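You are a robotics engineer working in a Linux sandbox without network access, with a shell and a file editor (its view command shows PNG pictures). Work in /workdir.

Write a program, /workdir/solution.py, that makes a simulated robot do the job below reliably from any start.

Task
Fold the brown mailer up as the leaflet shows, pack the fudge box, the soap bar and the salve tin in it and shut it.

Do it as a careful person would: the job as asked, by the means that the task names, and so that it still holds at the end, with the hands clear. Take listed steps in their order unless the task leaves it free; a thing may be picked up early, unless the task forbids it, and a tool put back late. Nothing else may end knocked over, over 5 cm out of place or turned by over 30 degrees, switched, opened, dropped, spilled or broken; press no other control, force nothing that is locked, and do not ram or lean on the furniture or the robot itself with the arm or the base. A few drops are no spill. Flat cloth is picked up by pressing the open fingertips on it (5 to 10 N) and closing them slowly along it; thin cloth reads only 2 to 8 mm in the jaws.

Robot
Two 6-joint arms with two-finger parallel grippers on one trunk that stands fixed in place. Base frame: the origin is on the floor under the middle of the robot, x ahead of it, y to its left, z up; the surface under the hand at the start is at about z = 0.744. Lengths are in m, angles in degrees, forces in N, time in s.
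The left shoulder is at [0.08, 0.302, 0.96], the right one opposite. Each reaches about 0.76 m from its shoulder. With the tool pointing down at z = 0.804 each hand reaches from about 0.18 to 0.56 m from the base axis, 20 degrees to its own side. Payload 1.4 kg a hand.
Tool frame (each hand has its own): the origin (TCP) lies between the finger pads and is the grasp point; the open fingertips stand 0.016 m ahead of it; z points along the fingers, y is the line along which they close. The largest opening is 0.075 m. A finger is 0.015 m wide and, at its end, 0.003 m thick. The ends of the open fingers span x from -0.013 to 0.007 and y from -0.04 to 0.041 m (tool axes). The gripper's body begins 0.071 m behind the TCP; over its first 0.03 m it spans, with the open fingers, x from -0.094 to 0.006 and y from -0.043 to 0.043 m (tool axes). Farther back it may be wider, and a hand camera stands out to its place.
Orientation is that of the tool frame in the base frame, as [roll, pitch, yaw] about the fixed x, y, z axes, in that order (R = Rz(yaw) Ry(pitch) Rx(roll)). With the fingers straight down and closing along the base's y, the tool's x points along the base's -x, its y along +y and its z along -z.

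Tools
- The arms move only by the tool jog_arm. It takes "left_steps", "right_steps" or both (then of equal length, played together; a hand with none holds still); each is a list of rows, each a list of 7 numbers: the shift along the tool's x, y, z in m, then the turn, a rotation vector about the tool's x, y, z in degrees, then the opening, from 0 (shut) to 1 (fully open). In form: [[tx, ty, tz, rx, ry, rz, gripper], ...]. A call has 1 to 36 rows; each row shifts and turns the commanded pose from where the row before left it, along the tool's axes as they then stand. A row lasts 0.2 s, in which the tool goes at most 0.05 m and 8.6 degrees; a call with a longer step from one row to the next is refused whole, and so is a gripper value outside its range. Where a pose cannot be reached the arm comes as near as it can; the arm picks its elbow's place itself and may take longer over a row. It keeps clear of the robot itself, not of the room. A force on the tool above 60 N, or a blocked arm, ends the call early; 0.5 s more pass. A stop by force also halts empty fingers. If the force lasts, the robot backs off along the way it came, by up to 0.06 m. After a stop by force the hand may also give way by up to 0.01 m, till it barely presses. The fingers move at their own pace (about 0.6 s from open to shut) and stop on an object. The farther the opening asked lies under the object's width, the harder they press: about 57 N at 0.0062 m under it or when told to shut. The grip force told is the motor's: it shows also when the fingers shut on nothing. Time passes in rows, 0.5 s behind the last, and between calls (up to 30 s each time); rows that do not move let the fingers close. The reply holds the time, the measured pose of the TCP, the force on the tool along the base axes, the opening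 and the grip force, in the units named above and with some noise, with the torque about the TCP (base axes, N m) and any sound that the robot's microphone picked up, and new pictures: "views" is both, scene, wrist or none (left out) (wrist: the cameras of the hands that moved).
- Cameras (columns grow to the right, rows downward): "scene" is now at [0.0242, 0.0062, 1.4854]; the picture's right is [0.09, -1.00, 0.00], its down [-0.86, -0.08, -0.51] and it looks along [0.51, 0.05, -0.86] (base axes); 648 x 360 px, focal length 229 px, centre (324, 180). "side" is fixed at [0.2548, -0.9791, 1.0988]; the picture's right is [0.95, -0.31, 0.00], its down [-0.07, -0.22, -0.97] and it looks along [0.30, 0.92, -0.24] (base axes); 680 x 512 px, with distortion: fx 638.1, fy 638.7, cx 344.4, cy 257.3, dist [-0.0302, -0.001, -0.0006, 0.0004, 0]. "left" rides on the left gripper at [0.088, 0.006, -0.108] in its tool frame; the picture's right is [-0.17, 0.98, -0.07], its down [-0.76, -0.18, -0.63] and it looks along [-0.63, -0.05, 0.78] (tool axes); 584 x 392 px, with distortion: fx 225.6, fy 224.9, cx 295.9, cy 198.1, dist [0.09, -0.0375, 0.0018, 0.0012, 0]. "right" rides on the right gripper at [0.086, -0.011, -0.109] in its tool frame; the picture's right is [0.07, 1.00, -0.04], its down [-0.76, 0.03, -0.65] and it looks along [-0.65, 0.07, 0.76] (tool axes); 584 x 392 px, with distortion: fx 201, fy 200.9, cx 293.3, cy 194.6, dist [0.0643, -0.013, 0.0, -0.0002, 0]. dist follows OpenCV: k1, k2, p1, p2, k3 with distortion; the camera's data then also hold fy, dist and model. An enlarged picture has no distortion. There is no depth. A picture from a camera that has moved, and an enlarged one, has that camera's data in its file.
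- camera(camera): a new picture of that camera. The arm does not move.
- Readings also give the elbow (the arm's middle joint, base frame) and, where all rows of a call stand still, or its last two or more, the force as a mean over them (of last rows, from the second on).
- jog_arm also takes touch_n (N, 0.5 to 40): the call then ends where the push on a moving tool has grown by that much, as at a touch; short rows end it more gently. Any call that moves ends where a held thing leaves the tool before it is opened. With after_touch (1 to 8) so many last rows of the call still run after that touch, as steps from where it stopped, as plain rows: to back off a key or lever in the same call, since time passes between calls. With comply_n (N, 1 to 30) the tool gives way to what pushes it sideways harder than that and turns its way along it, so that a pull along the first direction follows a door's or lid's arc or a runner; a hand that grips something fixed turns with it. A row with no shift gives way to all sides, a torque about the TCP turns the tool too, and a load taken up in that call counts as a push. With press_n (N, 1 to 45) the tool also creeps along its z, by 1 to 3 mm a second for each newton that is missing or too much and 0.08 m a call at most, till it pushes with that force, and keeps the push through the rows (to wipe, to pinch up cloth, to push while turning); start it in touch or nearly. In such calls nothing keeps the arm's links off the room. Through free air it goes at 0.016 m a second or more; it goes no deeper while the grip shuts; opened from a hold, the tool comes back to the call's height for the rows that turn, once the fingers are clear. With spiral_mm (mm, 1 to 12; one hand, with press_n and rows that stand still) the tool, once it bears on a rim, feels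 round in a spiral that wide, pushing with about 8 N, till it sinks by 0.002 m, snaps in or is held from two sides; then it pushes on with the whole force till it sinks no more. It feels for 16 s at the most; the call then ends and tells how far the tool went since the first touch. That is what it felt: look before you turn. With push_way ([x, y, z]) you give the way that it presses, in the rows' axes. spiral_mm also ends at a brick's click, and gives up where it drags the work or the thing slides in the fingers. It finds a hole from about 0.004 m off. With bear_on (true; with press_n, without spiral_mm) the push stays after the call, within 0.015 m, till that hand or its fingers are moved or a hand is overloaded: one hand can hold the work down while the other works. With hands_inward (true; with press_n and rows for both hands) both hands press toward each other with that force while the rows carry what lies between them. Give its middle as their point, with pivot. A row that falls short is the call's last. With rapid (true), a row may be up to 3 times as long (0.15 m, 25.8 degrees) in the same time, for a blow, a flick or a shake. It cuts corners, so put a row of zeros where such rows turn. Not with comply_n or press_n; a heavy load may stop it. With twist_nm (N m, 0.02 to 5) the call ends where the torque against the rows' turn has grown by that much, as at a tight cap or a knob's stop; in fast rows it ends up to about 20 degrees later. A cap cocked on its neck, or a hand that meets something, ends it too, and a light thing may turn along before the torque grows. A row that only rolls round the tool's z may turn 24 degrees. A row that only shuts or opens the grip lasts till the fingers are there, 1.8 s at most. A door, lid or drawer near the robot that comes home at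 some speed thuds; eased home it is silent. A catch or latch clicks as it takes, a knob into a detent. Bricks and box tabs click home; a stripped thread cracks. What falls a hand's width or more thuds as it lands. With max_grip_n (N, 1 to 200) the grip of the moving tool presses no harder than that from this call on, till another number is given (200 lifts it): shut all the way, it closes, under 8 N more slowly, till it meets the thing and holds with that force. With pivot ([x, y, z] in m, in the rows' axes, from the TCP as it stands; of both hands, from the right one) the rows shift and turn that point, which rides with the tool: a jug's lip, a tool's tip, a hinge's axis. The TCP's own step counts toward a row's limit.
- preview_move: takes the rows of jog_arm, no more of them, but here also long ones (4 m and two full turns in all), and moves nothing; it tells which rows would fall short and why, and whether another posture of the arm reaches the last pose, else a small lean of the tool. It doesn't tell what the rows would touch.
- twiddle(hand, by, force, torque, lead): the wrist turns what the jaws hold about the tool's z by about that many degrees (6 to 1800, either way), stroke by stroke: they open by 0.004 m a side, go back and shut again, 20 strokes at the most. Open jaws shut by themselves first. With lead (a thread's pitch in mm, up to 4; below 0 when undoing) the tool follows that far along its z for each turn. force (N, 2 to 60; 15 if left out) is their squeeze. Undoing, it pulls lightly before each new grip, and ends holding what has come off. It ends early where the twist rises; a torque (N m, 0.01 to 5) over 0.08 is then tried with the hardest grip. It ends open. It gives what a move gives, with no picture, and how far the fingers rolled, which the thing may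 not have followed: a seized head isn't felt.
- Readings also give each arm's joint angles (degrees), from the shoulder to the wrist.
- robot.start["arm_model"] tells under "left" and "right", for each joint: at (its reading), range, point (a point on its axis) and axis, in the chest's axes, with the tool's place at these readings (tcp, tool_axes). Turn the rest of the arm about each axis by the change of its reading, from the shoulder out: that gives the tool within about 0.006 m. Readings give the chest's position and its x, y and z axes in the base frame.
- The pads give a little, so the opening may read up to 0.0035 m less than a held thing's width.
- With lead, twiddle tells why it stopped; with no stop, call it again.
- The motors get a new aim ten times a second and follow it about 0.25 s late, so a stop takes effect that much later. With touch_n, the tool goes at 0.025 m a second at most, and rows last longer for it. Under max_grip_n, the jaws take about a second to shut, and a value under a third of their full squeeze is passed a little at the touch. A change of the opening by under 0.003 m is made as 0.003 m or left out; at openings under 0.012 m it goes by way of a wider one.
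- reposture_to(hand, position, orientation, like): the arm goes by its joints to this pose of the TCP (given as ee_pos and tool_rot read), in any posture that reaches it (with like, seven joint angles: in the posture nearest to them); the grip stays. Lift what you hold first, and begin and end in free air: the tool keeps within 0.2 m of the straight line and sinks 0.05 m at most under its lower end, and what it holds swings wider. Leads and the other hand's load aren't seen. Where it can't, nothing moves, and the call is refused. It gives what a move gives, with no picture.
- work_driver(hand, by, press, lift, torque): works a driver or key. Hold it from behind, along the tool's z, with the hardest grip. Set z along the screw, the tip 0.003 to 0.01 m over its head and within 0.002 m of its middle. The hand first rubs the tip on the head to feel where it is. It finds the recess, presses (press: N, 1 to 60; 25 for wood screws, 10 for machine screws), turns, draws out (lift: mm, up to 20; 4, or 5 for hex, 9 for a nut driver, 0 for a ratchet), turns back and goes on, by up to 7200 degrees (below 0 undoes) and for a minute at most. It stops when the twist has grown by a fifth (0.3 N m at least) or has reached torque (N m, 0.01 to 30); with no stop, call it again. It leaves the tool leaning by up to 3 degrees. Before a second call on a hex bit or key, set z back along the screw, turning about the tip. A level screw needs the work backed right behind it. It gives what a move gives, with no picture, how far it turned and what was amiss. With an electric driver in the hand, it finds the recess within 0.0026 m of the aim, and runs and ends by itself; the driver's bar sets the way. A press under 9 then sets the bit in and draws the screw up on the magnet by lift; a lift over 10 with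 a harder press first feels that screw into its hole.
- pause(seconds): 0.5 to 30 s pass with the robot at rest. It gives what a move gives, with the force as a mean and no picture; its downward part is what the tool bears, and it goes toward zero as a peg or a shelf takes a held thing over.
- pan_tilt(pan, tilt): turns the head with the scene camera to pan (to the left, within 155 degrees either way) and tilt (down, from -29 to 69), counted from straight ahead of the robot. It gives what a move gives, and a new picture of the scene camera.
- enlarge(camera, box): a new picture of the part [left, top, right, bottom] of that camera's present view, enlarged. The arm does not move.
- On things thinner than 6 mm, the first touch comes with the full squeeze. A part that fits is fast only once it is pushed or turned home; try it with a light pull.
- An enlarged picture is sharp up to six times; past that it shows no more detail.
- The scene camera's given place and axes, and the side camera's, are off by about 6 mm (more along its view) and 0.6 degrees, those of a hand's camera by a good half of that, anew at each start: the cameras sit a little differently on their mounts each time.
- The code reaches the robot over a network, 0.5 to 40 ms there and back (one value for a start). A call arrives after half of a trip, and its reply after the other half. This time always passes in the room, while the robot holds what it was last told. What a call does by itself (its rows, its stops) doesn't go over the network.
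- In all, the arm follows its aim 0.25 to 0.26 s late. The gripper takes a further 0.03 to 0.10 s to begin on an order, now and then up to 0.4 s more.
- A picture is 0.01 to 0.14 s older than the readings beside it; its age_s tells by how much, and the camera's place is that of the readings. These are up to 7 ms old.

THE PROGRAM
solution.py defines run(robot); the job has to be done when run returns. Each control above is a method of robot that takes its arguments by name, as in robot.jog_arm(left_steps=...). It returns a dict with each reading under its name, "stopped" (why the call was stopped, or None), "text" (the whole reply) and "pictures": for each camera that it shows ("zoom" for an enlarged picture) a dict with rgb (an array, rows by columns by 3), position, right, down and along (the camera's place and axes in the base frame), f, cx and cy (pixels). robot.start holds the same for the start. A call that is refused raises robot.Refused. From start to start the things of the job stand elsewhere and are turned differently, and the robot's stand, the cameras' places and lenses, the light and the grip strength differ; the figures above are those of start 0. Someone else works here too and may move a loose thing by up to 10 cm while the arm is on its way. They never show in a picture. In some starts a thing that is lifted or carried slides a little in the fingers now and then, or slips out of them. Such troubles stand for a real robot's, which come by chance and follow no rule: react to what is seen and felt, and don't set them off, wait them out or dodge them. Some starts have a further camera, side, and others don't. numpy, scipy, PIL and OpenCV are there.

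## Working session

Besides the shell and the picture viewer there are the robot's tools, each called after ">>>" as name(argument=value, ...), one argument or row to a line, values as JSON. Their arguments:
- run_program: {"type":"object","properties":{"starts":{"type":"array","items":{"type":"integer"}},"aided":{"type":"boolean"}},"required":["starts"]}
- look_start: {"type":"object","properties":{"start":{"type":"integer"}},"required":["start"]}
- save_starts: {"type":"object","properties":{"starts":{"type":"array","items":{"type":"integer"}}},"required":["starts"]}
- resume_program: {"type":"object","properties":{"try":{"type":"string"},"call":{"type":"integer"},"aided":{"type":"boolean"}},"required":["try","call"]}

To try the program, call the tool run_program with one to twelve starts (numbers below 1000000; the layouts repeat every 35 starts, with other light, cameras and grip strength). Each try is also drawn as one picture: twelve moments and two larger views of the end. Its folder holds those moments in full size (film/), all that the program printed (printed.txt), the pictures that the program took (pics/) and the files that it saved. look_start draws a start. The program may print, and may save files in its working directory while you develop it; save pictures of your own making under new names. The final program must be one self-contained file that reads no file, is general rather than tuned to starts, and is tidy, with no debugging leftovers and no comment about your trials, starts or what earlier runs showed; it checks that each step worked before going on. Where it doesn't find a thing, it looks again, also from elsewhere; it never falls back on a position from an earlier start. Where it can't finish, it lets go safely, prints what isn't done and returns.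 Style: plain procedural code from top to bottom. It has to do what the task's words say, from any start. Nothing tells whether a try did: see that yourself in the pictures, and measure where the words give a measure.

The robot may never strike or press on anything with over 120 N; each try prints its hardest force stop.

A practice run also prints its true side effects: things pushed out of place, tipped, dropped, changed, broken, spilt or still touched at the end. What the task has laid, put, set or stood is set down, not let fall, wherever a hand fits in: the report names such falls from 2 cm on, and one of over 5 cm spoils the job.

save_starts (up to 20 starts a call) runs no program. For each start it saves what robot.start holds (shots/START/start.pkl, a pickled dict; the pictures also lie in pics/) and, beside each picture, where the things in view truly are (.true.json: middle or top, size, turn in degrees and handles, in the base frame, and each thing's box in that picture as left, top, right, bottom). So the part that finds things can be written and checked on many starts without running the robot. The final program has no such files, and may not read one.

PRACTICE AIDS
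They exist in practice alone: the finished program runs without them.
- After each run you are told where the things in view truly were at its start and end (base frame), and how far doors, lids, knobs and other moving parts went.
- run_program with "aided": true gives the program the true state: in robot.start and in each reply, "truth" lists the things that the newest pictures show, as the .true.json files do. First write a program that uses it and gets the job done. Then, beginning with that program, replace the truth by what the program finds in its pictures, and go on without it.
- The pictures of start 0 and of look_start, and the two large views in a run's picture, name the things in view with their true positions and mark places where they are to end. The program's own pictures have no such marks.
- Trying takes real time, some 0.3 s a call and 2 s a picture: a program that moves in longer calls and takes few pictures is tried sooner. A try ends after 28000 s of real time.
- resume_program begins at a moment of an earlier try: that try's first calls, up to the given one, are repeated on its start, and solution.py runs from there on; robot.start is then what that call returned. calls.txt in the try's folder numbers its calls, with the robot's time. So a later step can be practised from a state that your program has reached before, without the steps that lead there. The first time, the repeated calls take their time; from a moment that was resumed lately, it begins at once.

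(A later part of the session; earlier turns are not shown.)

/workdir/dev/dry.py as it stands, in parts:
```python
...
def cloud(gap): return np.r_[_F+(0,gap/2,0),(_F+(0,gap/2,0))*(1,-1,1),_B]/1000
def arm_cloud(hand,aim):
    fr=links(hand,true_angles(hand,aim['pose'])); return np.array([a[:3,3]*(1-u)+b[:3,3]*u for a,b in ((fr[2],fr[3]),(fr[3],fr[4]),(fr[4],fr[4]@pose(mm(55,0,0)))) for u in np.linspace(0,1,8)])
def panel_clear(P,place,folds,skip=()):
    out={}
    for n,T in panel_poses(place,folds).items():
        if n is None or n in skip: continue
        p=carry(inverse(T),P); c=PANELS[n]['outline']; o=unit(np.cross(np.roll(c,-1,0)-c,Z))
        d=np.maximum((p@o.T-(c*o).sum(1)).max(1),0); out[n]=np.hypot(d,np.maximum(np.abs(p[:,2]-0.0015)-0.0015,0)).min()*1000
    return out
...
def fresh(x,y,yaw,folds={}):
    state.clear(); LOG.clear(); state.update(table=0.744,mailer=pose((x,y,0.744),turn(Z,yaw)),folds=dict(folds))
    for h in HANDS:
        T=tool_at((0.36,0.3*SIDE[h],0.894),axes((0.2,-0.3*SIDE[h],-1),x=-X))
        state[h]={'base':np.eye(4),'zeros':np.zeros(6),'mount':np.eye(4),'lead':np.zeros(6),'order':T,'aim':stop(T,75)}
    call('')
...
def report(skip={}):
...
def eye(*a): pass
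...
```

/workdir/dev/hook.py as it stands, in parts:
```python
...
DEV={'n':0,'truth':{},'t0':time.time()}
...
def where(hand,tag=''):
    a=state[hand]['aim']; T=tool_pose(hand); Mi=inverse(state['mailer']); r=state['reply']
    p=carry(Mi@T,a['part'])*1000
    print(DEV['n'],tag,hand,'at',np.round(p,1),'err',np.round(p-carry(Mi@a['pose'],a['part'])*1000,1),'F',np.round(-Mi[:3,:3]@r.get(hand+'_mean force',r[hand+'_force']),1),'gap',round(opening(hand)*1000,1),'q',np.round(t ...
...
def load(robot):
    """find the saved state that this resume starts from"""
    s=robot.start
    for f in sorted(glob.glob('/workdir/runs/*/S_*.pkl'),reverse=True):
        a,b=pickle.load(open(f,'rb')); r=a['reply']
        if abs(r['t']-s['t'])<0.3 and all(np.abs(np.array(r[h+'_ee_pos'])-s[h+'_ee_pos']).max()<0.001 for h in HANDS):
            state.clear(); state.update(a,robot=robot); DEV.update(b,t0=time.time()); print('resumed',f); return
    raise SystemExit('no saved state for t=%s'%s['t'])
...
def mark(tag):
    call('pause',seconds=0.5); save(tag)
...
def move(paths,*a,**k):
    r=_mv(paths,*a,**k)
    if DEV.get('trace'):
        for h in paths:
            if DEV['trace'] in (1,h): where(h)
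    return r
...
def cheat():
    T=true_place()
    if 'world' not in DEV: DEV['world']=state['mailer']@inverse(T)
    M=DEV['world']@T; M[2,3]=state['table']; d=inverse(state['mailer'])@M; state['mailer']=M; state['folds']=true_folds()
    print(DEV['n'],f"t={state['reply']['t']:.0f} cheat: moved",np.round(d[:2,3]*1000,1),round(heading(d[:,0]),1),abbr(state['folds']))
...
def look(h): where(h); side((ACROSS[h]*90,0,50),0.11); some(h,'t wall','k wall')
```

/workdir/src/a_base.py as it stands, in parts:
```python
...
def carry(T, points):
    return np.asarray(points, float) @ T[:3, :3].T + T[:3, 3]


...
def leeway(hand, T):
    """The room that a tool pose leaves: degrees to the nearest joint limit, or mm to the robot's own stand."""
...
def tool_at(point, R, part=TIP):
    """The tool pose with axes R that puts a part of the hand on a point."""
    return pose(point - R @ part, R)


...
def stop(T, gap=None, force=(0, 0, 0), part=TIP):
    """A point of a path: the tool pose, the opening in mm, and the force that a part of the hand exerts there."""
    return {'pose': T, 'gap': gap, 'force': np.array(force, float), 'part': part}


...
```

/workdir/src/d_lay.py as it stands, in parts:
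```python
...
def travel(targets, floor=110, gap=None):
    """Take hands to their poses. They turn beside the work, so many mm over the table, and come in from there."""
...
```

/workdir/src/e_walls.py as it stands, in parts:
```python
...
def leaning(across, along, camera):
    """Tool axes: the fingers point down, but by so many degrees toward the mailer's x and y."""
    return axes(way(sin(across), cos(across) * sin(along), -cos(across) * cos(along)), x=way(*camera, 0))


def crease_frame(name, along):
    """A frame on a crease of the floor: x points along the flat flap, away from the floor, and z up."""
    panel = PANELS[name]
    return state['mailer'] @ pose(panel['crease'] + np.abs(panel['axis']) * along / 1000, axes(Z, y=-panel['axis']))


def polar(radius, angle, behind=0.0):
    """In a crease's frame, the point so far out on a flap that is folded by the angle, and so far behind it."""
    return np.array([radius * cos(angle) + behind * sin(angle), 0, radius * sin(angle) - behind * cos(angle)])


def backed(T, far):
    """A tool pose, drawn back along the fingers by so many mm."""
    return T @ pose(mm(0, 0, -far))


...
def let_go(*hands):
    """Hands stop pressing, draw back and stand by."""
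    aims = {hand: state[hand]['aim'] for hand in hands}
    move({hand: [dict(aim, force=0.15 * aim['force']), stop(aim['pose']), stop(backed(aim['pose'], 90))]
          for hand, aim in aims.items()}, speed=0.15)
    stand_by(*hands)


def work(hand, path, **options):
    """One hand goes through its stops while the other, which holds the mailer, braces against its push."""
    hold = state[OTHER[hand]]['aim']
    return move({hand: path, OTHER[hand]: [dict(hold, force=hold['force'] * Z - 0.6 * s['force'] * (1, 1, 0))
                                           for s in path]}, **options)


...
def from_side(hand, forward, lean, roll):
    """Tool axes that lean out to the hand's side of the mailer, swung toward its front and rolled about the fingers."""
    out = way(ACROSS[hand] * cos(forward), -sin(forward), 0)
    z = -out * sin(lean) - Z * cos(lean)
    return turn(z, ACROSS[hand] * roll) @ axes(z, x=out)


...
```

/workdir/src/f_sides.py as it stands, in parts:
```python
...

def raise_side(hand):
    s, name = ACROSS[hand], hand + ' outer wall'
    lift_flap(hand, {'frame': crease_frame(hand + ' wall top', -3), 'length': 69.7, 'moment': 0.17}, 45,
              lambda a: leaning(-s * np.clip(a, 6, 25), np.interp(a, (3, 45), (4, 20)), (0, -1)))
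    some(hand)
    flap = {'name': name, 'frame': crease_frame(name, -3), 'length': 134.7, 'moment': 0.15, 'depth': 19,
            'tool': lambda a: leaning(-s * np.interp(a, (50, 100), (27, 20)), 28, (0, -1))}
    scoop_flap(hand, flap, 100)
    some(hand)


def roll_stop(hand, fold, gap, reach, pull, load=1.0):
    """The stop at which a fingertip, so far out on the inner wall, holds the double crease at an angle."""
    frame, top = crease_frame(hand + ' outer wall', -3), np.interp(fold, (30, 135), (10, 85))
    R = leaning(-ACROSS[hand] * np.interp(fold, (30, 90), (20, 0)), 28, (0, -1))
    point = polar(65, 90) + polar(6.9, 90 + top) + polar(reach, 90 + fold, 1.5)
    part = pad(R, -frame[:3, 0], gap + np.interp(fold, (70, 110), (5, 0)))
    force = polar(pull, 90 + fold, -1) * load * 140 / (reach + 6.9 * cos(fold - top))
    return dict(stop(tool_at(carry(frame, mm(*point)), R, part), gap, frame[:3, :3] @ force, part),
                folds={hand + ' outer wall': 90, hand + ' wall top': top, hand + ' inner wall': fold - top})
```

>>> resume_program(
  try="061_start8",
  call=166,
  aided=true,
)

```text
start 8: the program ran to its end; ended at 290 s after 32 calls; force stops 0; side effects: farm box is still touched; farm box left inner is still touched; picture: runs/066_start8/film.png
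truly, at the start (base frame, m): brown mailer middle [0.368, 0.042, 0.74], turned 1.0 degrees; fudge box middle [0.269, 0.498, 0.75], turned 164.0 degrees; brown mailer inside top [0.368, 0.046, 0.742], turned 1.0 degrees; soap bar middle [0.511, 0.309, 0.749], turned 45.0 degrees; salve tin middle [0.492, -0.259, 0.748], turned 139.0 degrees; brown mailer left front ear middle [0.248, -0.05, 0.74], turned to -0.0 degrees (shut 90.0, open 0.0); brown mailer left outer wall middle [0.237, 0.04, 0.74], turned to -0.0 degrees (shut 90.0, open 0.0); brown mailer front wall middle [0.369, -0.049, 0.74], turned to 0.0 degrees (shut 90.0, open 0.0); brown mailer left wall top middle [0.201, 0.039, 0.74], turned to -0.0 degrees (shut 90.0, open 0.0); brown mailer left inner wall middle [0.166, 0.038, 0.74], turned to -0.0 degrees (shut 90.0, open 0.0); brown mailer left back ear middle [0.245, 0.13, 0.74], turned to 0.0 degrees (shut 90.0, open 0.0); brown mailer lid middle [0.364, 0.223, 0.74], turned to -0.0 degrees (shut 90.0, open 0.0); brown mailer back wall middle [0.366, 0.134, 0.74], turned to -0.0 degrees (shut 90.0, open 0.0); brown mailer left lid wing middle [0.253, 0.222, 0.74], turned to 0.0 degrees (shut 90.0, open 0.0); brown mailer tuck flap middle [0.363, 0.31, 0.74], turned to -0.0 degrees (shut 90.0, open 0.0); brown mailer right front ear middle [0.491, -0.046, 0.74], turned to -0.0 degrees (shut 90.0, open 0.0)
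truly, at the end (base frame, m): brown mailer middle [0.398, -0.011, 0.74], turned -90.0 degrees; fudge box middle [0.269, 0.498, 0.75], turned 164.0 degrees; brown mailer inside top [0.402, -0.011, 0.742], turned -90.0 degrees; soap bar middle [0.525, 0.309, 0.749], turned 51.0 degrees; salve tin middle [0.486, -0.271, 0.748], turned 142.0 degrees; brown mailer left front ear middle [0.362, 0.085, 0.774], turned to 87.3 degrees (shut 90.0, open 0.0); brown mailer left inner wall middle [0.398, 0.118, 0.759], turned to 10.5 degrees (shut 90.0, open 0.0); brown mailer left outer wall middle [0.398, 0.12, 0.74], turned to -0.0 degrees (shut 90.0, open 0.0); brown mailer front wall middle [0.335, -0.011, 0.772], turned to 83.7 degrees (shut 90.0, open 0.0); brown mailer left back ear middle [0.432, 0.085, 0.773], turned to 87.2 degrees (shut 90.0, open 0.0); brown mailer left wall top middle [0.398, 0.149, 0.743], turned to 142.7 degrees (shut 90.0, open 0.0); brown mailer back wall middle [0.459, -0.011, 0.773], turned to 87.2 degrees (shut 90.0, open 0.0); brown mailer right outer wall middle [0.398, -0.142, 0.741], turned to 0.5 degrees (shut 90.0, open 0.0); brown mailer right front ear middle [0.318, -0.125, 0.769], turned to -43.0 degrees (shut 90.0, open 0.0); brown mailer right back ear middle [0.474, -0.127, 0.771], turned to -36.6 degrees (shut 90.0, open 0.0); brown mailer left lid wing middle [0.464, 0.1, 0.863], turned to 0.1 degrees (shut 90.0, open 0.0)
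truly, parts that move: brown mailer left front ear turns from 90 (shut) to 0 (open) degrees: -0 at the start, -0 to 89.6 on the way, 87.3 at the end; brown mailer left outer wall turns from 90 (shut) to 0 (open) degrees: -0 at the start, -1.9 to 90 on the way, -0 at the end; brown mailer front wall turns from 90 (shut) to 0 (open) degrees: 0 at the start, 0 to 85.3 on the way, 83.7 at the end; brown mailer left wall top turns from 90 (shut) to 0 (open) degrees: -0 at the start, -0 to 162.2 on the way, 142.7 at the end; brown mailer left inner wall turns from 90 (shut) to 0 (open) degrees: -0 at the start, -18.8 to 71.9 on the way, 10.5 at the end; brown mailer left back ear turns from 90 (shut) to 0 (open) degrees: 0 at the start, 0 to 89.6 on the way, 87.2 at the end; brown mailer lid turns from 90 (shut) to 0 (open) degrees: -0 at the start, -0.8 to -0 on the way, -0.8 at the end; brown mailer back wall turns from 90 (shut) to 0 (open) degrees: -0 at the start, -0 to 87.2 on the way, 87.2 at the end
resumed /workdir/runs/061_start8/S_up.pkl
167 NOTE ['the left forearm leant on something, up to 7 N'] None
167  left at [-71.2 -13.3  51.2] err [ 17.8 -10.3 -16.8] F [-0.5 -1.9 -5.2] gap 37.7 q [ 41.  29. 112.  17. 102.  39.]
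     lfe=90 low=90 fw=84 lwt=68 liw=72 lbe=90 bw=83 lw=0 rwt=-0
171 NOTE ['left hand out of reach, approached as far as the arm can: row 3 (row 3: the arm would meet the other arm; short by 0.022 m and 4.0 degrees)', 'the right forearm leant on something, up to 4 N'] None
171  left at [-51.4 -11.2  59.7] err [0. 0. 0.] F [-0.5 -1.8 -0.5] gap 37.7 q [ 41.  28. 112.  18. 103.  38.]
     lfe=89 low=86 fw=84 lwt=64 liw=65 lbe=89 bw=83 lw=0 rwt=-0
175  left at [-85.9  -9.7  42.1] err [-31.3  -6.7  -6.6] F [ 4.5  0.3 -4.2] gap 50.1 q [ 39.  28. 116.  18. 111.  34.]
     lfe=84 low=22 fw=84 lwt=67 liw=60 lbe=75 bw=87 lw=0 rwt=-0
179  left at [-100.3  -15.5   24.7] err [-34.8 -12.5  -9.3] F [ 0.8 -1.5 -2.3] gap 33.8 q [ 38.  30. 118.  15. 111.  34.]
     lfe=76 low=0 fw=85 lwt=80 liw=69 lbe=83 bw=87 lw=0 rwt=-0
183  left at [-103.3  -14.5   27. ] err [-24.9 -11.5  -0.1] F [-2.1  0.6 -5.5] gap 26.9 q [ 38.  29. 119.  14. 110.  34.]
     lfe=79 low=-2 fw=84 lwt=162 liw=-19 lbe=83 bw=87 lw=0 rwt=-0
187  left at [-107.6  -14.2   27.9] err [-19.1 -11.2   2.8] F [-2.9  1.5 -5.6] gap 26.2 q [ 38.  29. 120.  13. 109.  33.]
     lfe=79 low=-2 fw=84 lwt=162 liw=-18 lbe=83 bw=87 lw=0 rwt=-0
191  left at [-111.4  -15.4   28.5] err [-21.4 -12.4   3.4] F [ 1.4  2.8 -6.5] gap 26.0 q [ 38.  29. 119.  13. 110.  34.]
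     lfe=80 low=-2 fw=84 lwt=162 liw=-18 lbe=83 bw=87 lw=0 rwt=-0
195  left at [-107.7  -14.1   23.4] err [-17.7 -11.1  -1.7] F [ 1.4  1.2 -1.5] gap 40.0 q [ 38.  30. 119.  12. 108.  34.]
     lfe=87 low=-0 fw=84 lwt=143 liw=10 lbe=87 bw=87 lw=0 rwt=-0
```

```bash
cd /workdir
cat > dev/d7.py <<'E'
exec(open('/workdir/dev/dry.py').read())
from scipy.optimize import minimize
fo={'front wall':90,'back wall':90,'tuck':15,**{f'{a} {b}':90 for a in HANDS for b in ('front ear','back ear')},'right outer wall':90,'right wall top':90,'right inner wall':90}
fresh(0.40,0,-90,fo); c=cloud(0); c=c[c[:,2]<-0.015]
W=[roll_stop('left',f,g,44,0) for f,g in ((60,38),(90,62),(120,50),(150,30))]
tq=cKDTree(np.concatenate([carry(w['pose'],cloud(w['gap'])) for w in W])); AB=cKDTree(np.concatenate([arm_cloud('left',w) for w in W]))
def ev(v):
    a=stop(tool_at(on(v[0],v[1],3),leaning(-v[2],v[3],(cos(v[4]),-sin(v[4])))),0); P=carry(a['pose'],c); A=arm_cloud('right',a)
    return np.array([leeway('right',a['pose']),min(panel_clear(P,state['mailer'],fo).values()),1000*(P[:,2].min()-0.744),min(panel_clear(A,state['mailer'],fo).values())-40,1000*tq.query(P)[0].min(),1000*AB.query(P)[0].min()-40,1000*AB.query(A)[0].min()-80])
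want=np.array([10,6,8,6,20,20,30]); sc=np.array([3,1.5,2,3,8,8,10])
print(np.round(ev([28,-1,8,28,90])))
for x0 in ([28,-1,8,28,90],[40,22,27,25,0],[35,10,20,25,45],[30,20,35,25,10]):
  r=minimize(lambda v:np.exp(-(ev(v)-want)/sc).sum(),x0,method='Nelder-Mead',options={'maxfev':300,'initial_simplex':np.r_[[x0],x0+6*np.eye(5)]})
  print(np.round(r.x),np.round(ev(r.x)))
E
time python3 dev/d7.py
```

```text
[60.  3. 28. 20. 22. 44.  2.]
[ 2.  9. 22. 37. 83.] [50.  5. 12. 36. 24. 68. 28.]
[184. -71.  20.  -3.  -2.] [ 45.  26.  32.  45. 143. 171. 164.]
[ 220. -105.   -7.   -9.  141.] [ 51.  64.  34.  52. 149. 169. 194.]
[279. -47.   1.  -4.  17.] [ 55.  70.  36.  55. 206. 215. 210.]
real	0m12.233s
user	0m11.578s
sys	0m0.135s
```

```bash
cd /workdir && python3 - <<'E'
p='src/f_sides.py'; s=open(p).read()
s=s.replace("def raise_side(",'''def hold_front(hand, newtons):
    """Grip the front wall, hold it upright and bear down on it."""
    s = ACROSS[hand]
    grip = tool_at(on(s * 55, -58.5, 38), leaning(-s * 30, -1, (s, 0)))
    travel({hand: backed(grip, 55)}, floor=85, gap=30)
    move({hand: [stop(backed(grip, 8)), stop(grip), stop(grip, 12), stop(grip, 0)]}, speed=0.1, max_grip_n=40, wait=0.6)
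    move({hand: [stop(grip, force=-newtons * Z)]})


def right_back_wall(hand):
    """Nudge the back wall upright, by a wing of the lid."""
    s, R = ACROSS[hand], from_side(hand, -10, 50, 80)
    spots = [tool_at(on(s * x, y, 130), R) for x, y in ((180, 105), (128, 105), (128, 75), (128, 57), (128, 75), (180, 80))]
    travel({hand: spots[0]}, gap=0)
    move({hand: [stop(T) for T in spots[1:]]}, speed=0.08)


def raise_side(''')
s=s.replace("crease_frame(hand + ' wall top', -3)","crease_frame(hand + ' wall top', -31)").replace("'length': 69.7","'length': 72.7")
open(p,'w').write(s)
E
cat > dev/d4.py <<'E'
exec(open('/workdir/dev/dry.py').read())
fo={'front wall':88,'back wall':84,'tuck':15,**{f'{a} {b}':84 for a in HANDS for b in ('front ear','back ear')},'right outer wall':90,'right wall top':90,'right inner wall':90}
fresh(0.40,0,-90,fo); h='left'
state['tag']='hold'; hold_front('right',15)
state['tag']='nudge'; right_back_wall(h); state['folds']['back wall']=90
state['tag']='raise'; raise_side(h)
state['tag']='roll'; work(h,[roll_stop(h,f,np.interp(f,(35,80,105,125,180),(0,64,62,44,10)),44,0) for f in range(32,181,8)])
report()
E
python3 dev/d4.py
cat > solution.py <<'E'
exec(open('/workdir/dev/hook.py').read())
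def run(robot):
    load(robot); h='left'; s=ACROSS[h]; DEV['trace']=0; r=44
    let_go('right'); cheat(); hold_front('right',15); where('right'); cheat(); right_back_wall(h); cheat()
    raise_side(h); cheat(); look(h); mark('up')
    def at(f): return roll_stop(h,f,np.interp(f,(35,80,105,125),(0,64,62,46)),r,np.interp(f,(80,120),(0,0.5)))
    work(h,[at(f) for f in range(32,81,8)]); look(h)
    work(h,[at(f) for f in range(88,121,8)]); look(h)
    for a,b in ((128,165),(168,181)):
        work(h,[roll_stop(h,f,9.5+r*sin(f),r,0.6,(180-f)/55) for f in range(a,b,4)],wait=0.6); look(h)
    work(h,[roll_stop(h,180,0,r,0,0)],wait=0.6); look(h)
    work(h,[dict(roll_stop(h,180,0,r,0,0),gap=40)],wait=0.6); look(h)
E
```

```text
hold right 20 leeway 37 [-10, 8, 112, 51, 72, -7] hands 269 table 74 {'front wall': 0, 'right wall top': 10, 'right inner wall': 9}
nudge left 23 leeway -11 [0, 76, 20, 88, 41, -26] hands 154 table 140 {'left wing': 0}
raise left 63 leeway 8 [-8, 55, 56, 80, 41, -27] hands 79 table 30 {'tuck': 1, 'left inner wall': 7, 'left front tab': 11, 'left wing': 8}
raise right 45 leeway 52 [34, 29, 123, 22, 69, -52] hands 79 table 74 {'front wall': 0, 'right wall top': 10, 'right inner wall': 9}
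roll left 19 leeway 52 [29, 13, 123, 10, 84, 35] hands 29 table 62 {'lid': 8, 'tuck': 0, 'left front ear': 0, 'left back ear': 0, 'left wing': 8}
roll right 19 leeway 51 [33, 29, 124, 23, 71, -52] hands 53 table 74 {'front wall': 0, 'right wall top': 10, 'right inner wall': 9}
```

>>> resume_program(
  try="060_start8",
  call=150,
  aided=true,
)

```text
start 8: the program ran to its end; ended at 301 s after 50 calls; force stops 0; side effects: farm box front is still touched; farm box left inner is still touched; picture: runs/067_start8/film.png
truly, at the start (base frame, m): brown mailer middle [0.368, 0.042, 0.74], turned 1.0 degrees; fudge box middle [0.269, 0.498, 0.75], turned 164.0 degrees; brown mailer inside top [0.368, 0.046, 0.742], turned 1.0 degrees; soap bar middle [0.511, 0.309, 0.749], turned 45.0 degrees; salve tin middle [0.492, -0.259, 0.748], turned 139.0 degrees; brown mailer left front ear middle [0.248, -0.05, 0.74], turned to -0.0 degrees (shut 90.0, open 0.0); brown mailer left outer wall middle [0.237, 0.04, 0.74], turned to -0.0 degrees (shut 90.0, open 0.0); brown mailer front wall middle [0.369, -0.049, 0.74], turned to 0.0 degrees (shut 90.0, open 0.0); brown mailer left wall top middle [0.201, 0.039, 0.74], turned to -0.0 degrees (shut 90.0, open 0.0); brown mailer left inner wall middle [0.166, 0.038, 0.74], turned to -0.0 degrees (shut 90.0, open 0.0); brown mailer left back ear middle [0.245, 0.13, 0.74], turned to 0.0 degrees (shut 90.0, open 0.0); brown mailer lid middle [0.364, 0.223, 0.74], turned to -0.0 degrees (shut 90.0, open 0.0); brown mailer back wall middle [0.366, 0.134, 0.74], turned to -0.0 degrees (shut 90.0, open 0.0); brown mailer left lid wing middle [0.253, 0.222, 0.74], turned to 0.0 degrees (shut 90.0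, open 0.0); brown mailer tuck flap middle [0.363, 0.31, 0.74], turned to -0.0 degrees (shut 90.0, open 0.0); brown mailer right front ear middle [0.491, -0.046, 0.74], turned to -0.0 degrees (shut 90.0, open 0.0)
truly, at the end (base frame, m): brown mailer middle [0.397, -0.013, 0.74], turned -91.0 degrees; fudge box middle [0.269, 0.498, 0.75], turned 164.0 degrees; brown mailer inside top [0.401, -0.013, 0.742], turned -91.0 degrees; soap bar middle [0.525, 0.309, 0.749], turned 51.0 degrees; brown mailer left inner wall middle [0.398, 0.068, 0.783], turned to 113.1 degrees (shut 90.0, open 0.0); brown mailer left outer wall middle [0.398, 0.087, 0.773], turned to 88.5 degrees (shut 90.0, open 0.0); brown mailer left front ear middle [0.366, 0.083, 0.771], turned to 89.5 degrees (shut 90.0, open 0.0); brown mailer left wall top middle [0.398, 0.085, 0.808], turned to 39.8 degrees (shut 90.0, open 0.0); brown mailer left back ear middle [0.431, 0.082, 0.772], turned to 89.4 degrees (shut 90.0, open 0.0); brown mailer right front ear middle [0.319, -0.126, 0.772], turned to -42.9 degrees (shut 90.0, open 0.0); brown mailer front wall middle [0.338, -0.012, 0.773], turned to 91.4 degrees (shut 90.0, open 0.0); brown mailer right outer wall middle [0.395, -0.144, 0.74], turned to 0.1 degrees (shut 90.0, open 0.0); brown mailer back wall middle [0.457, -0.013, 0.773], turned to 88.4 degrees (shut 90.0, open 0.0); brown mailer left lid wing middle [0.46, 0.098, 0.863], turned to 1.3 degrees (shut 90.0, open 0.0); brown mailer right wall top middle [0.395, -0.179, 0.741], turned to -0.2 degrees (shut 90.0, open 0.0); brown mailer lid middle [0.459, -0.013, 0.863], turned to 0.3 degrees (shut 90.0, open 0.0)
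truly, parts that move: brown mailer left front ear turns from 90 (shut) to 0 (open) degrees: -0 at the start, -0 to 90.2 on the way, 89.5 at the end; brown mailer left outer wall turns from 90 (shut) to 0 (open) degrees: -0 at the start, -0 to 90.5 on the way, 88.5 at the end; brown mailer front wall turns from 90 (shut) to 0 (open) degrees: 0 at the start, 0 to 91.6 on the way, 91.4 at the end; brown mailer left wall top turns from 90 (shut) to 0 (open) degrees: -0 at the start, -0 to 55.5 on the way, 39.8 at the end; brown mailer left inner wall turns from 90 (shut) to 0 (open) degrees: -0 at the start, -0 to 130.8 on the way, 113.1 at the end; brown mailer left back ear turns from 90 (shut) to 0 (open) degrees: 0 at the start, 0 to 90 on the way, 89.4 at the end; brown mailer lid turns from 90 (shut) to 0 (open) degrees: -0 at the start, -0.9 to 0.3 on the way, 0.3 at the end; brown mailer back wall turns from 90 (shut) to 0 (open) degrees: -0 at the start, -0 to 92.3 on the way, 88.4 at the end
resumed /workdir/runs/060_start8/S_ears.pkl
153 t=257 cheat: moved [-0.   0.2] 0.0 lfe=84 fw=84 lbe=83 bw=83 t=15 rfe=-43 rbe=-37
156  right at [ 58.9 -63.3  33.4] err [ 3.9 -4.8 -4.6] F [  0.4   0.5 -13.7] gap 2.3 q [ 35.  24. 125.  16.  65. -52.]
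157 t=265 cheat: moved [-0.3 -2.6] -0.0 lfe=84 fw=91 lbe=83 bw=83 t=15 rfe=-43 rbe=-36
160 t=271 cheat: moved [0.3 0.3] -0.1 lfe=84 fw=91 lbe=83 bw=92 lw=1 t=15 rfe=-43 rbe=-36
164 45 48 left at [-210.   -33.4   53.6] err [ 5.7 -2.4  1.8] F [ 7.  -0.6 -4.1] gap 75.0 q [ 10.  14. 134.   9.  67.  18.]
     lfe=84 low=0 lwt=2 liw=13 lbe=83 lw=1
     lfe=90 low=88 lwt=10 liw=23 lbe=89 lw=1
172 t=288 cheat: moved [0.7 2.2] -0.4 lfe=90 low=88 fw=91 lwt=9 liw=23 lbe=89 bw=92 lw=1 t=14 rfe=-43 rbe=-36
172  left at [-74.8  -2.7 119.1] err [5.5 3.1 3.4] F [ 3.3  2.3 -0.2] gap 0.0 q [ 29.  13. 123.  10.  85.  36.]
     lfe=90 low=88 fw=91 lwt=9 liw=23 lbe=89 bw=92 lw=1 rwt=-0
SAVED up at call 176 t=289 real=67
177  left at [-42.9  -3.3  81.7] err [ 7.3 -0.3  1.3] F [-0.4  1.  -2.1] gap 64.2 q [ 37.  23. 116.  17. 102.  35.]
     lfe=90 low=88 fw=91 lwt=30 liw=56 lbe=89 bw=88 lw=1 rwt=-0
181  left at [-55.1  -4.6  43.4] err [-2.3 -1.6 -4.3] F [-0.3 -0.6 -1.6] gap 50.4 q [ 39.  29. 115.  14. 107.  36.]
     lfe=89 low=86 fw=91 lwt=29 liw=103 lbe=89 bw=88 lw=1 rwt=-0
185 NOTE ['stopped in row 13 (left hand): the held thing left the tool; the commanded pose is now the measured one'] stopped in row 13 (left hand): the held thing left the tool; the commanded pose is now the measured one
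185  left at [-89.4  -4.3  27.1] err [0. 0. 0.] F [-0.7  0.9 -4.9] gap 21.4 q [ 38.  31. 118.  10. 106.  35.]
     lfe=90 low=90 fw=91 lwt=32 liw=131 lbe=90 bw=88 lw=1 rwt=-0
189  left at [-87.7  -2.7  25.9] err [0.7 0.3 2.8] F [-0.2  0.4 -2.8] gap 11.3 q [ 37.  30. 119.   8. 106.  34.]
     lfe=90 low=90 fw=91 lwt=50 liw=126 lbe=90 bw=88 lw=1 rwt=-0
193  left at [-93.   -3.8  25.7] err [-3.  -0.8  2.6] F [ 2.6  2.6 -2. ] gap 8.0 q [ 38.  31. 118.   9. 106.  34.]
     lfe=90 low=90 fw=91 lwt=56 liw=124 lbe=90 bw=88 lw=1 rwt=-0
197  left at [-85.3  -1.   24.3] err [4.6 2.  1.2] F [-0.2 -0.3 -0.6] gap 40.3 q [ 38.  31. 118.   8. 106.  34.]
     lfe=90 low=88 fw=91 lwt=40 liw=113 lbe=89 bw=88 lw=1 rwt=-0
```

```bash
cd /workdir && python3 - <<'E'
p='src/f_sides.py'; s=open(p).read()
s=s.replace("def roll_stop(hand, fold, gap, reach, pull, load=1.0):","def roll_stop(hand, fold, gap, reach, pull, load=1.0, outer=90):")
s=s.replace("point = polar(65, 90) + polar(6.9, 90 + top) + polar(reach, 90 + fold, 1.5)","point = polar(65, outer) + polar(6.9, outer + top) + polar(reach, outer + fold, 1.5)")
open(p,'w').write(s)
E
cat > solution.py <<'E'
exec(open('/workdir/dev/hook.py').read())
def run(robot):
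    load(robot); h='left'; s=ACROSS[h]; DEV['trace']=0; r=20
    def low(o,r,load=0):
        a=roll_stop(h,17,0,r,0,load,o); R=leaning(-s*np.interp(o,(45,80),(35,20)),28,(0,-1)); return dict(a,pose=tool_at(carry(a['pose'],a['part']),R,a['part']))
    work(h,[low(80,44,.2),low(70,44),low(58,44),low(45,44),low(42,r)]); look(h)
    work(h,[low(o,r,np.interp(o,(50,90),(0,0.35))) for o in range(50,91,10)]); look(h); mark('low')
    def at(f): return roll_stop(h,f,np.interp(f,(45,80,105,125),(0,50,50,32)),r,np.interp(f,(80,120),(0,0.5)),np.interp(f,(20,45),(0.4,1)))
    for a,b in ((24,57),(64,81),(88,105),(112,121)):
        work(h,[at(f) for f in range(a,b,8)]); look(h)
    for a,b in ((128,165),(168,181)):
        work(h,[roll_stop(h,f,9.5+r*sin(f),r,0.6,(180-f)/55) for f in range(a,b,4)],wait=0.6); look(h)
    work(h,[roll_stop(h,180,0,r,0,0)],wait=0.6); look(h)
    work(h,[dict(roll_stop(h,180,0,r,0,0),gap=40)],wait=0.6); look(h)
E
```

```text
(no output)
```

>>> resume_program(
  try="067_start8",
  call=176,
  aided=true,
)

```text
start 8: the program ran to its end; ended at 307 s after 41 calls; force stops 0; side effects: farm box front is still touched; farm box left inner is still touched; picture: runs/068_start8/film.png
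truly, at the start (base frame, m): brown mailer middle [0.368, 0.042, 0.74], turned 1.0 degrees; fudge box middle [0.269, 0.498, 0.75], turned 164.0 degrees; brown mailer inside top [0.368, 0.046, 0.742], turned 1.0 degrees; soap bar middle [0.511, 0.309, 0.749], turned 45.0 degrees; salve tin middle [0.492, -0.259, 0.748], turned 139.0 degrees; brown mailer left front ear middle [0.248, -0.05, 0.74], turned to -0.0 degrees (shut 90.0, open 0.0); brown mailer left outer wall middle [0.237, 0.04, 0.74], turned to -0.0 degrees (shut 90.0, open 0.0); brown mailer front wall middle [0.369, -0.049, 0.74], turned to 0.0 degrees (shut 90.0, open 0.0); brown mailer left wall top middle [0.201, 0.039, 0.74], turned to -0.0 degrees (shut 90.0, open 0.0); brown mailer left inner wall middle [0.166, 0.038, 0.74], turned to -0.0 degrees (shut 90.0, open 0.0); brown mailer left back ear middle [0.245, 0.13, 0.74], turned to 0.0 degrees (shut 90.0, open 0.0); brown mailer lid middle [0.364, 0.223, 0.74], turned to -0.0 degrees (shut 90.0, open 0.0); brown mailer back wall middle [0.366, 0.134, 0.74], turned to -0.0 degrees (shut 90.0, open 0.0); brown mailer left lid wing middle [0.253, 0.222, 0.74], turned to 0.0 degrees (shut 90.0, open 0.0); brown mailer tuck flap middle [0.363, 0.31, 0.74], turned to -0.0 degrees (shut 90.0, open 0.0); brown mailer right front ear middle [0.491, -0.046, 0.74], turned to -0.0 degrees (shut 90.0, open 0.0)
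truly, at the end (base frame, m): brown mailer middle [0.397, -0.012, 0.74], turned -91.0 degrees; fudge box middle [0.269, 0.498, 0.75], turned 164.0 degrees; brown mailer inside top [0.401, -0.012, 0.742], turned -91.0 degrees; soap bar middle [0.525, 0.309, 0.749], turned 51.0 degrees; brown mailer left wall top middle [0.398, 0.089, 0.807], turned to 66.3 degrees (shut 90.0, open 0.0); brown mailer left inner wall middle [0.398, 0.06, 0.789], turned to 65.0 degrees (shut 90.0, open 0.0); brown mailer left outer wall middle [0.398, 0.089, 0.773], turned to 85.0 degrees (shut 90.0, open 0.0); brown mailer left front ear middle [0.366, 0.084, 0.771], turned to 89.3 degrees (shut 90.0, open 0.0); brown mailer right front ear middle [0.319, -0.125, 0.772], turned to -42.9 degrees (shut 90.0, open 0.0); brown mailer left back ear middle [0.432, 0.083, 0.773], turned to 89.0 degrees (shut 90.0, open 0.0); brown mailer front wall middle [0.339, -0.011, 0.773], turned to 91.2 degrees (shut 90.0, open 0.0); brown mailer right outer wall middle [0.395, -0.143, 0.74], turned to 0.1 degrees (shut 90.0, open 0.0); brown mailer left lid wing middle [0.462, 0.098, 0.863], turned to 1.3 degrees (shut 90.0, open 0.0); brown mailer back wall middle [0.457, -0.013, 0.773], turned to 87.2 degrees (shut 90.0, open 0.0); brown mailer right wall top middle [0.395, -0.179, 0.74], turned to -0.2 degrees (shut 90.0, open 0.0); brown mailer lid middle [0.462, -0.013, 0.863], turned to 0.3 degrees (shut 90.0, open 0.0)
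truly, parts that move: brown mailer left front ear turns from 90 (shut) to 0 (open) degrees: -0 at the start, -0 to 91.2 on the way, 89.3 at the end; brown mailer left outer wall turns from 90 (shut) to 0 (open) degrees: -0 at the start, -0 to 90.4 on the way, 85 at the end; brown mailer front wall turns from 90 (shut) to 0 (open) degrees: 0 at the start, 0 to 91.6 on the way, 91.2 at the end; brown mailer left wall top turns from 90 (shut) to 0 (open) degrees: -0 at the start, -0 to 84.1 on the way, 66.3 at the end; brown mailer left inner wall turns from 90 (shut) to 0 (open) degrees: -0 at the start, -0 to 87.1 on the way, 65 at the end; brown mailer left back ear turns from 90 (shut) to 0 (open) degrees: 0 at the start, 0 to 91.3 on the way, 89 at the end; brown mailer lid turns from 90 (shut) to 0 (open) degrees: -0 at the start, -0.9 to 0.3 on the way, 0.3 at the end; brown mailer back wall turns from 90 (shut) to 0 (open) degrees: -0 at the start, -0 to 92.3 on the way, 87.2 at the end
resumed /workdir/runs/067_start8/S_up.pkl
177  left at [-161.6   -3.6   65.5] err [ 0.9 -0.6 -1.3] F [ 1.  -0.6 -1.7] gap 0.0 q [  7.  21. 135.  -7.  58.  23.]
     lfe=88 low=45 fw=91 lwt=4 liw=15 lbe=84 bw=88 lw=1 rwt=-0
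181  left at [-87.9  -4.4  93.9] err [ 4.8 -1.4  1.1] F [ 2.7  0.4 -1. ] gap 0.0 q [ 27.  16. 127.   5.  83.  34.]
     lfe=90 low=90 fw=91 lwt=8 liw=19 lbe=90 bw=87 lw=1 rwt=-0
SAVED low at call 185 t=293 real=14
186  left at [-73.7  -4.8  84.7] err [ 5.5 -1.8 -0.3] F [ 2.7  0.2 -2.2] gap 15.9 q [ 33.  19. 122.  10.  93.  34.]
     lfe=90 low=90 fw=91 lwt=34 liw=32 lbe=90 bw=87 lw=1 rwt=-0
190  left at [-67.9  -4.   74. ] err [ 6.  -1.  -2.3] F [-2.6 -2.8 -2.2] gap 49.9 q [ 35.  22. 119.  15. 101.  33.]
     lfe=89 low=88 fw=91 lwt=61 liw=32 lbe=89 bw=87 lw=1 rwt=-0
194  left at [-71.1  -5.3  61.1] err [ 1.3 -2.3 -5.2] F [ 0.  -0.7 -4.7] gap 49.9 q [ 37.  25. 117.  16. 105.  33.]
     lfe=89 low=85 fw=91 lwt=84 liw=33 lbe=89 bw=87 lw=1 rwt=-0
198  left at [-72.5  -5.4  59.3] err [ 1.  -2.4 -0.4] F [ 1.6 -0.1 -8.1] gap 36.8 q [ 38.  26. 116.  16. 106.  34.]
     lfe=89 low=85 fw=91 lwt=82 liw=40 lbe=89 bw=87 lw=1 rwt=-0
202 NOTE ['stopped in row 11 (left hand): the held thing left the tool; the commanded pose is now the measured one'] stopped in row 11 (left hand): the held thing left the tool; the commanded pose is now the measured one
202  left at [-92.1  -3.   52.7] err [0. 0. 0.] F [ 1.3  0.2 -0.7] gap 13.1 q [ 37.  27. 117.  14. 105.  34.]
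     lfe=90 low=90 fw=91 lwt=83 liw=82 lbe=90 bw=87 lw=1 rwt=-0
206  left at [-88.5  -1.9  51.9] err [0.7 1.1 4.8] F [ 1.7  1.9 -5.8] gap 13.1 q [ 37.  26. 118.  13. 106.  34.]
     lfe=90 low=90 fw=91 lwt=81 liw=86 lbe=90 bw=87 lw=1 rwt=-0
210  left at [-91.4  -2.1  52. ] err [-1.5  0.9  4.9] F [ 6.2  3.1 -3.9] gap 12.4 q [ 37.  27. 117.  14. 106.  34.]
     lfe=91 low=90 fw=91 lwt=80 liw=87 lbe=91 bw=87 lw=1 rwt=-0
214  left at [-85.7   0.5  51.3] err [4.2 3.5 4.2] F [ 1.2  0.8 -2.4] gap 39.6 q [ 38.  27. 117.  13. 106.  34.]
     lfe=89 low=85 fw=91 lwt=66 liw=65 lbe=89 bw=87 lw=1 rwt=-0
```

```bash
cd /workdir && ls && wc -l src/*.py dev/*.py
```

```text
dev
pics
runs
shots
solution.py
src
start0
  275 src/a_base.py
  284 src/b_model.py
   91 src/d_lay.py
  196 src/e_walls.py
   44 src/f_sides.py
   15 dev/cal1.py
   34 dev/cal2.py
   36 dev/cal3.py
   30 dev/cal4.py
   17 dev/cal5.py
   13 dev/cal6.py
   28 dev/cal7.py
   10 dev/d1.py
   11 dev/d2.py
   18 dev/d3.py
    8 dev/d4.py
   15 dev/d5.py
   16 dev/d6.py
   14 dev/d7.py
   62 dev/dry.py
  142 dev/e_walls_old.py
   53 dev/f_sides_earhold.py
   19 dev/geo.py
   89 dev/hook.py
   17 dev/kin0.py
  152 dev/lib.py
   48 dev/model.py
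   14 dev/mont.py
   14 dev/s_side.py
    9 dev/t1.py
   13 dev/t2.py
    7 dev/tr.py
 1794 total
```

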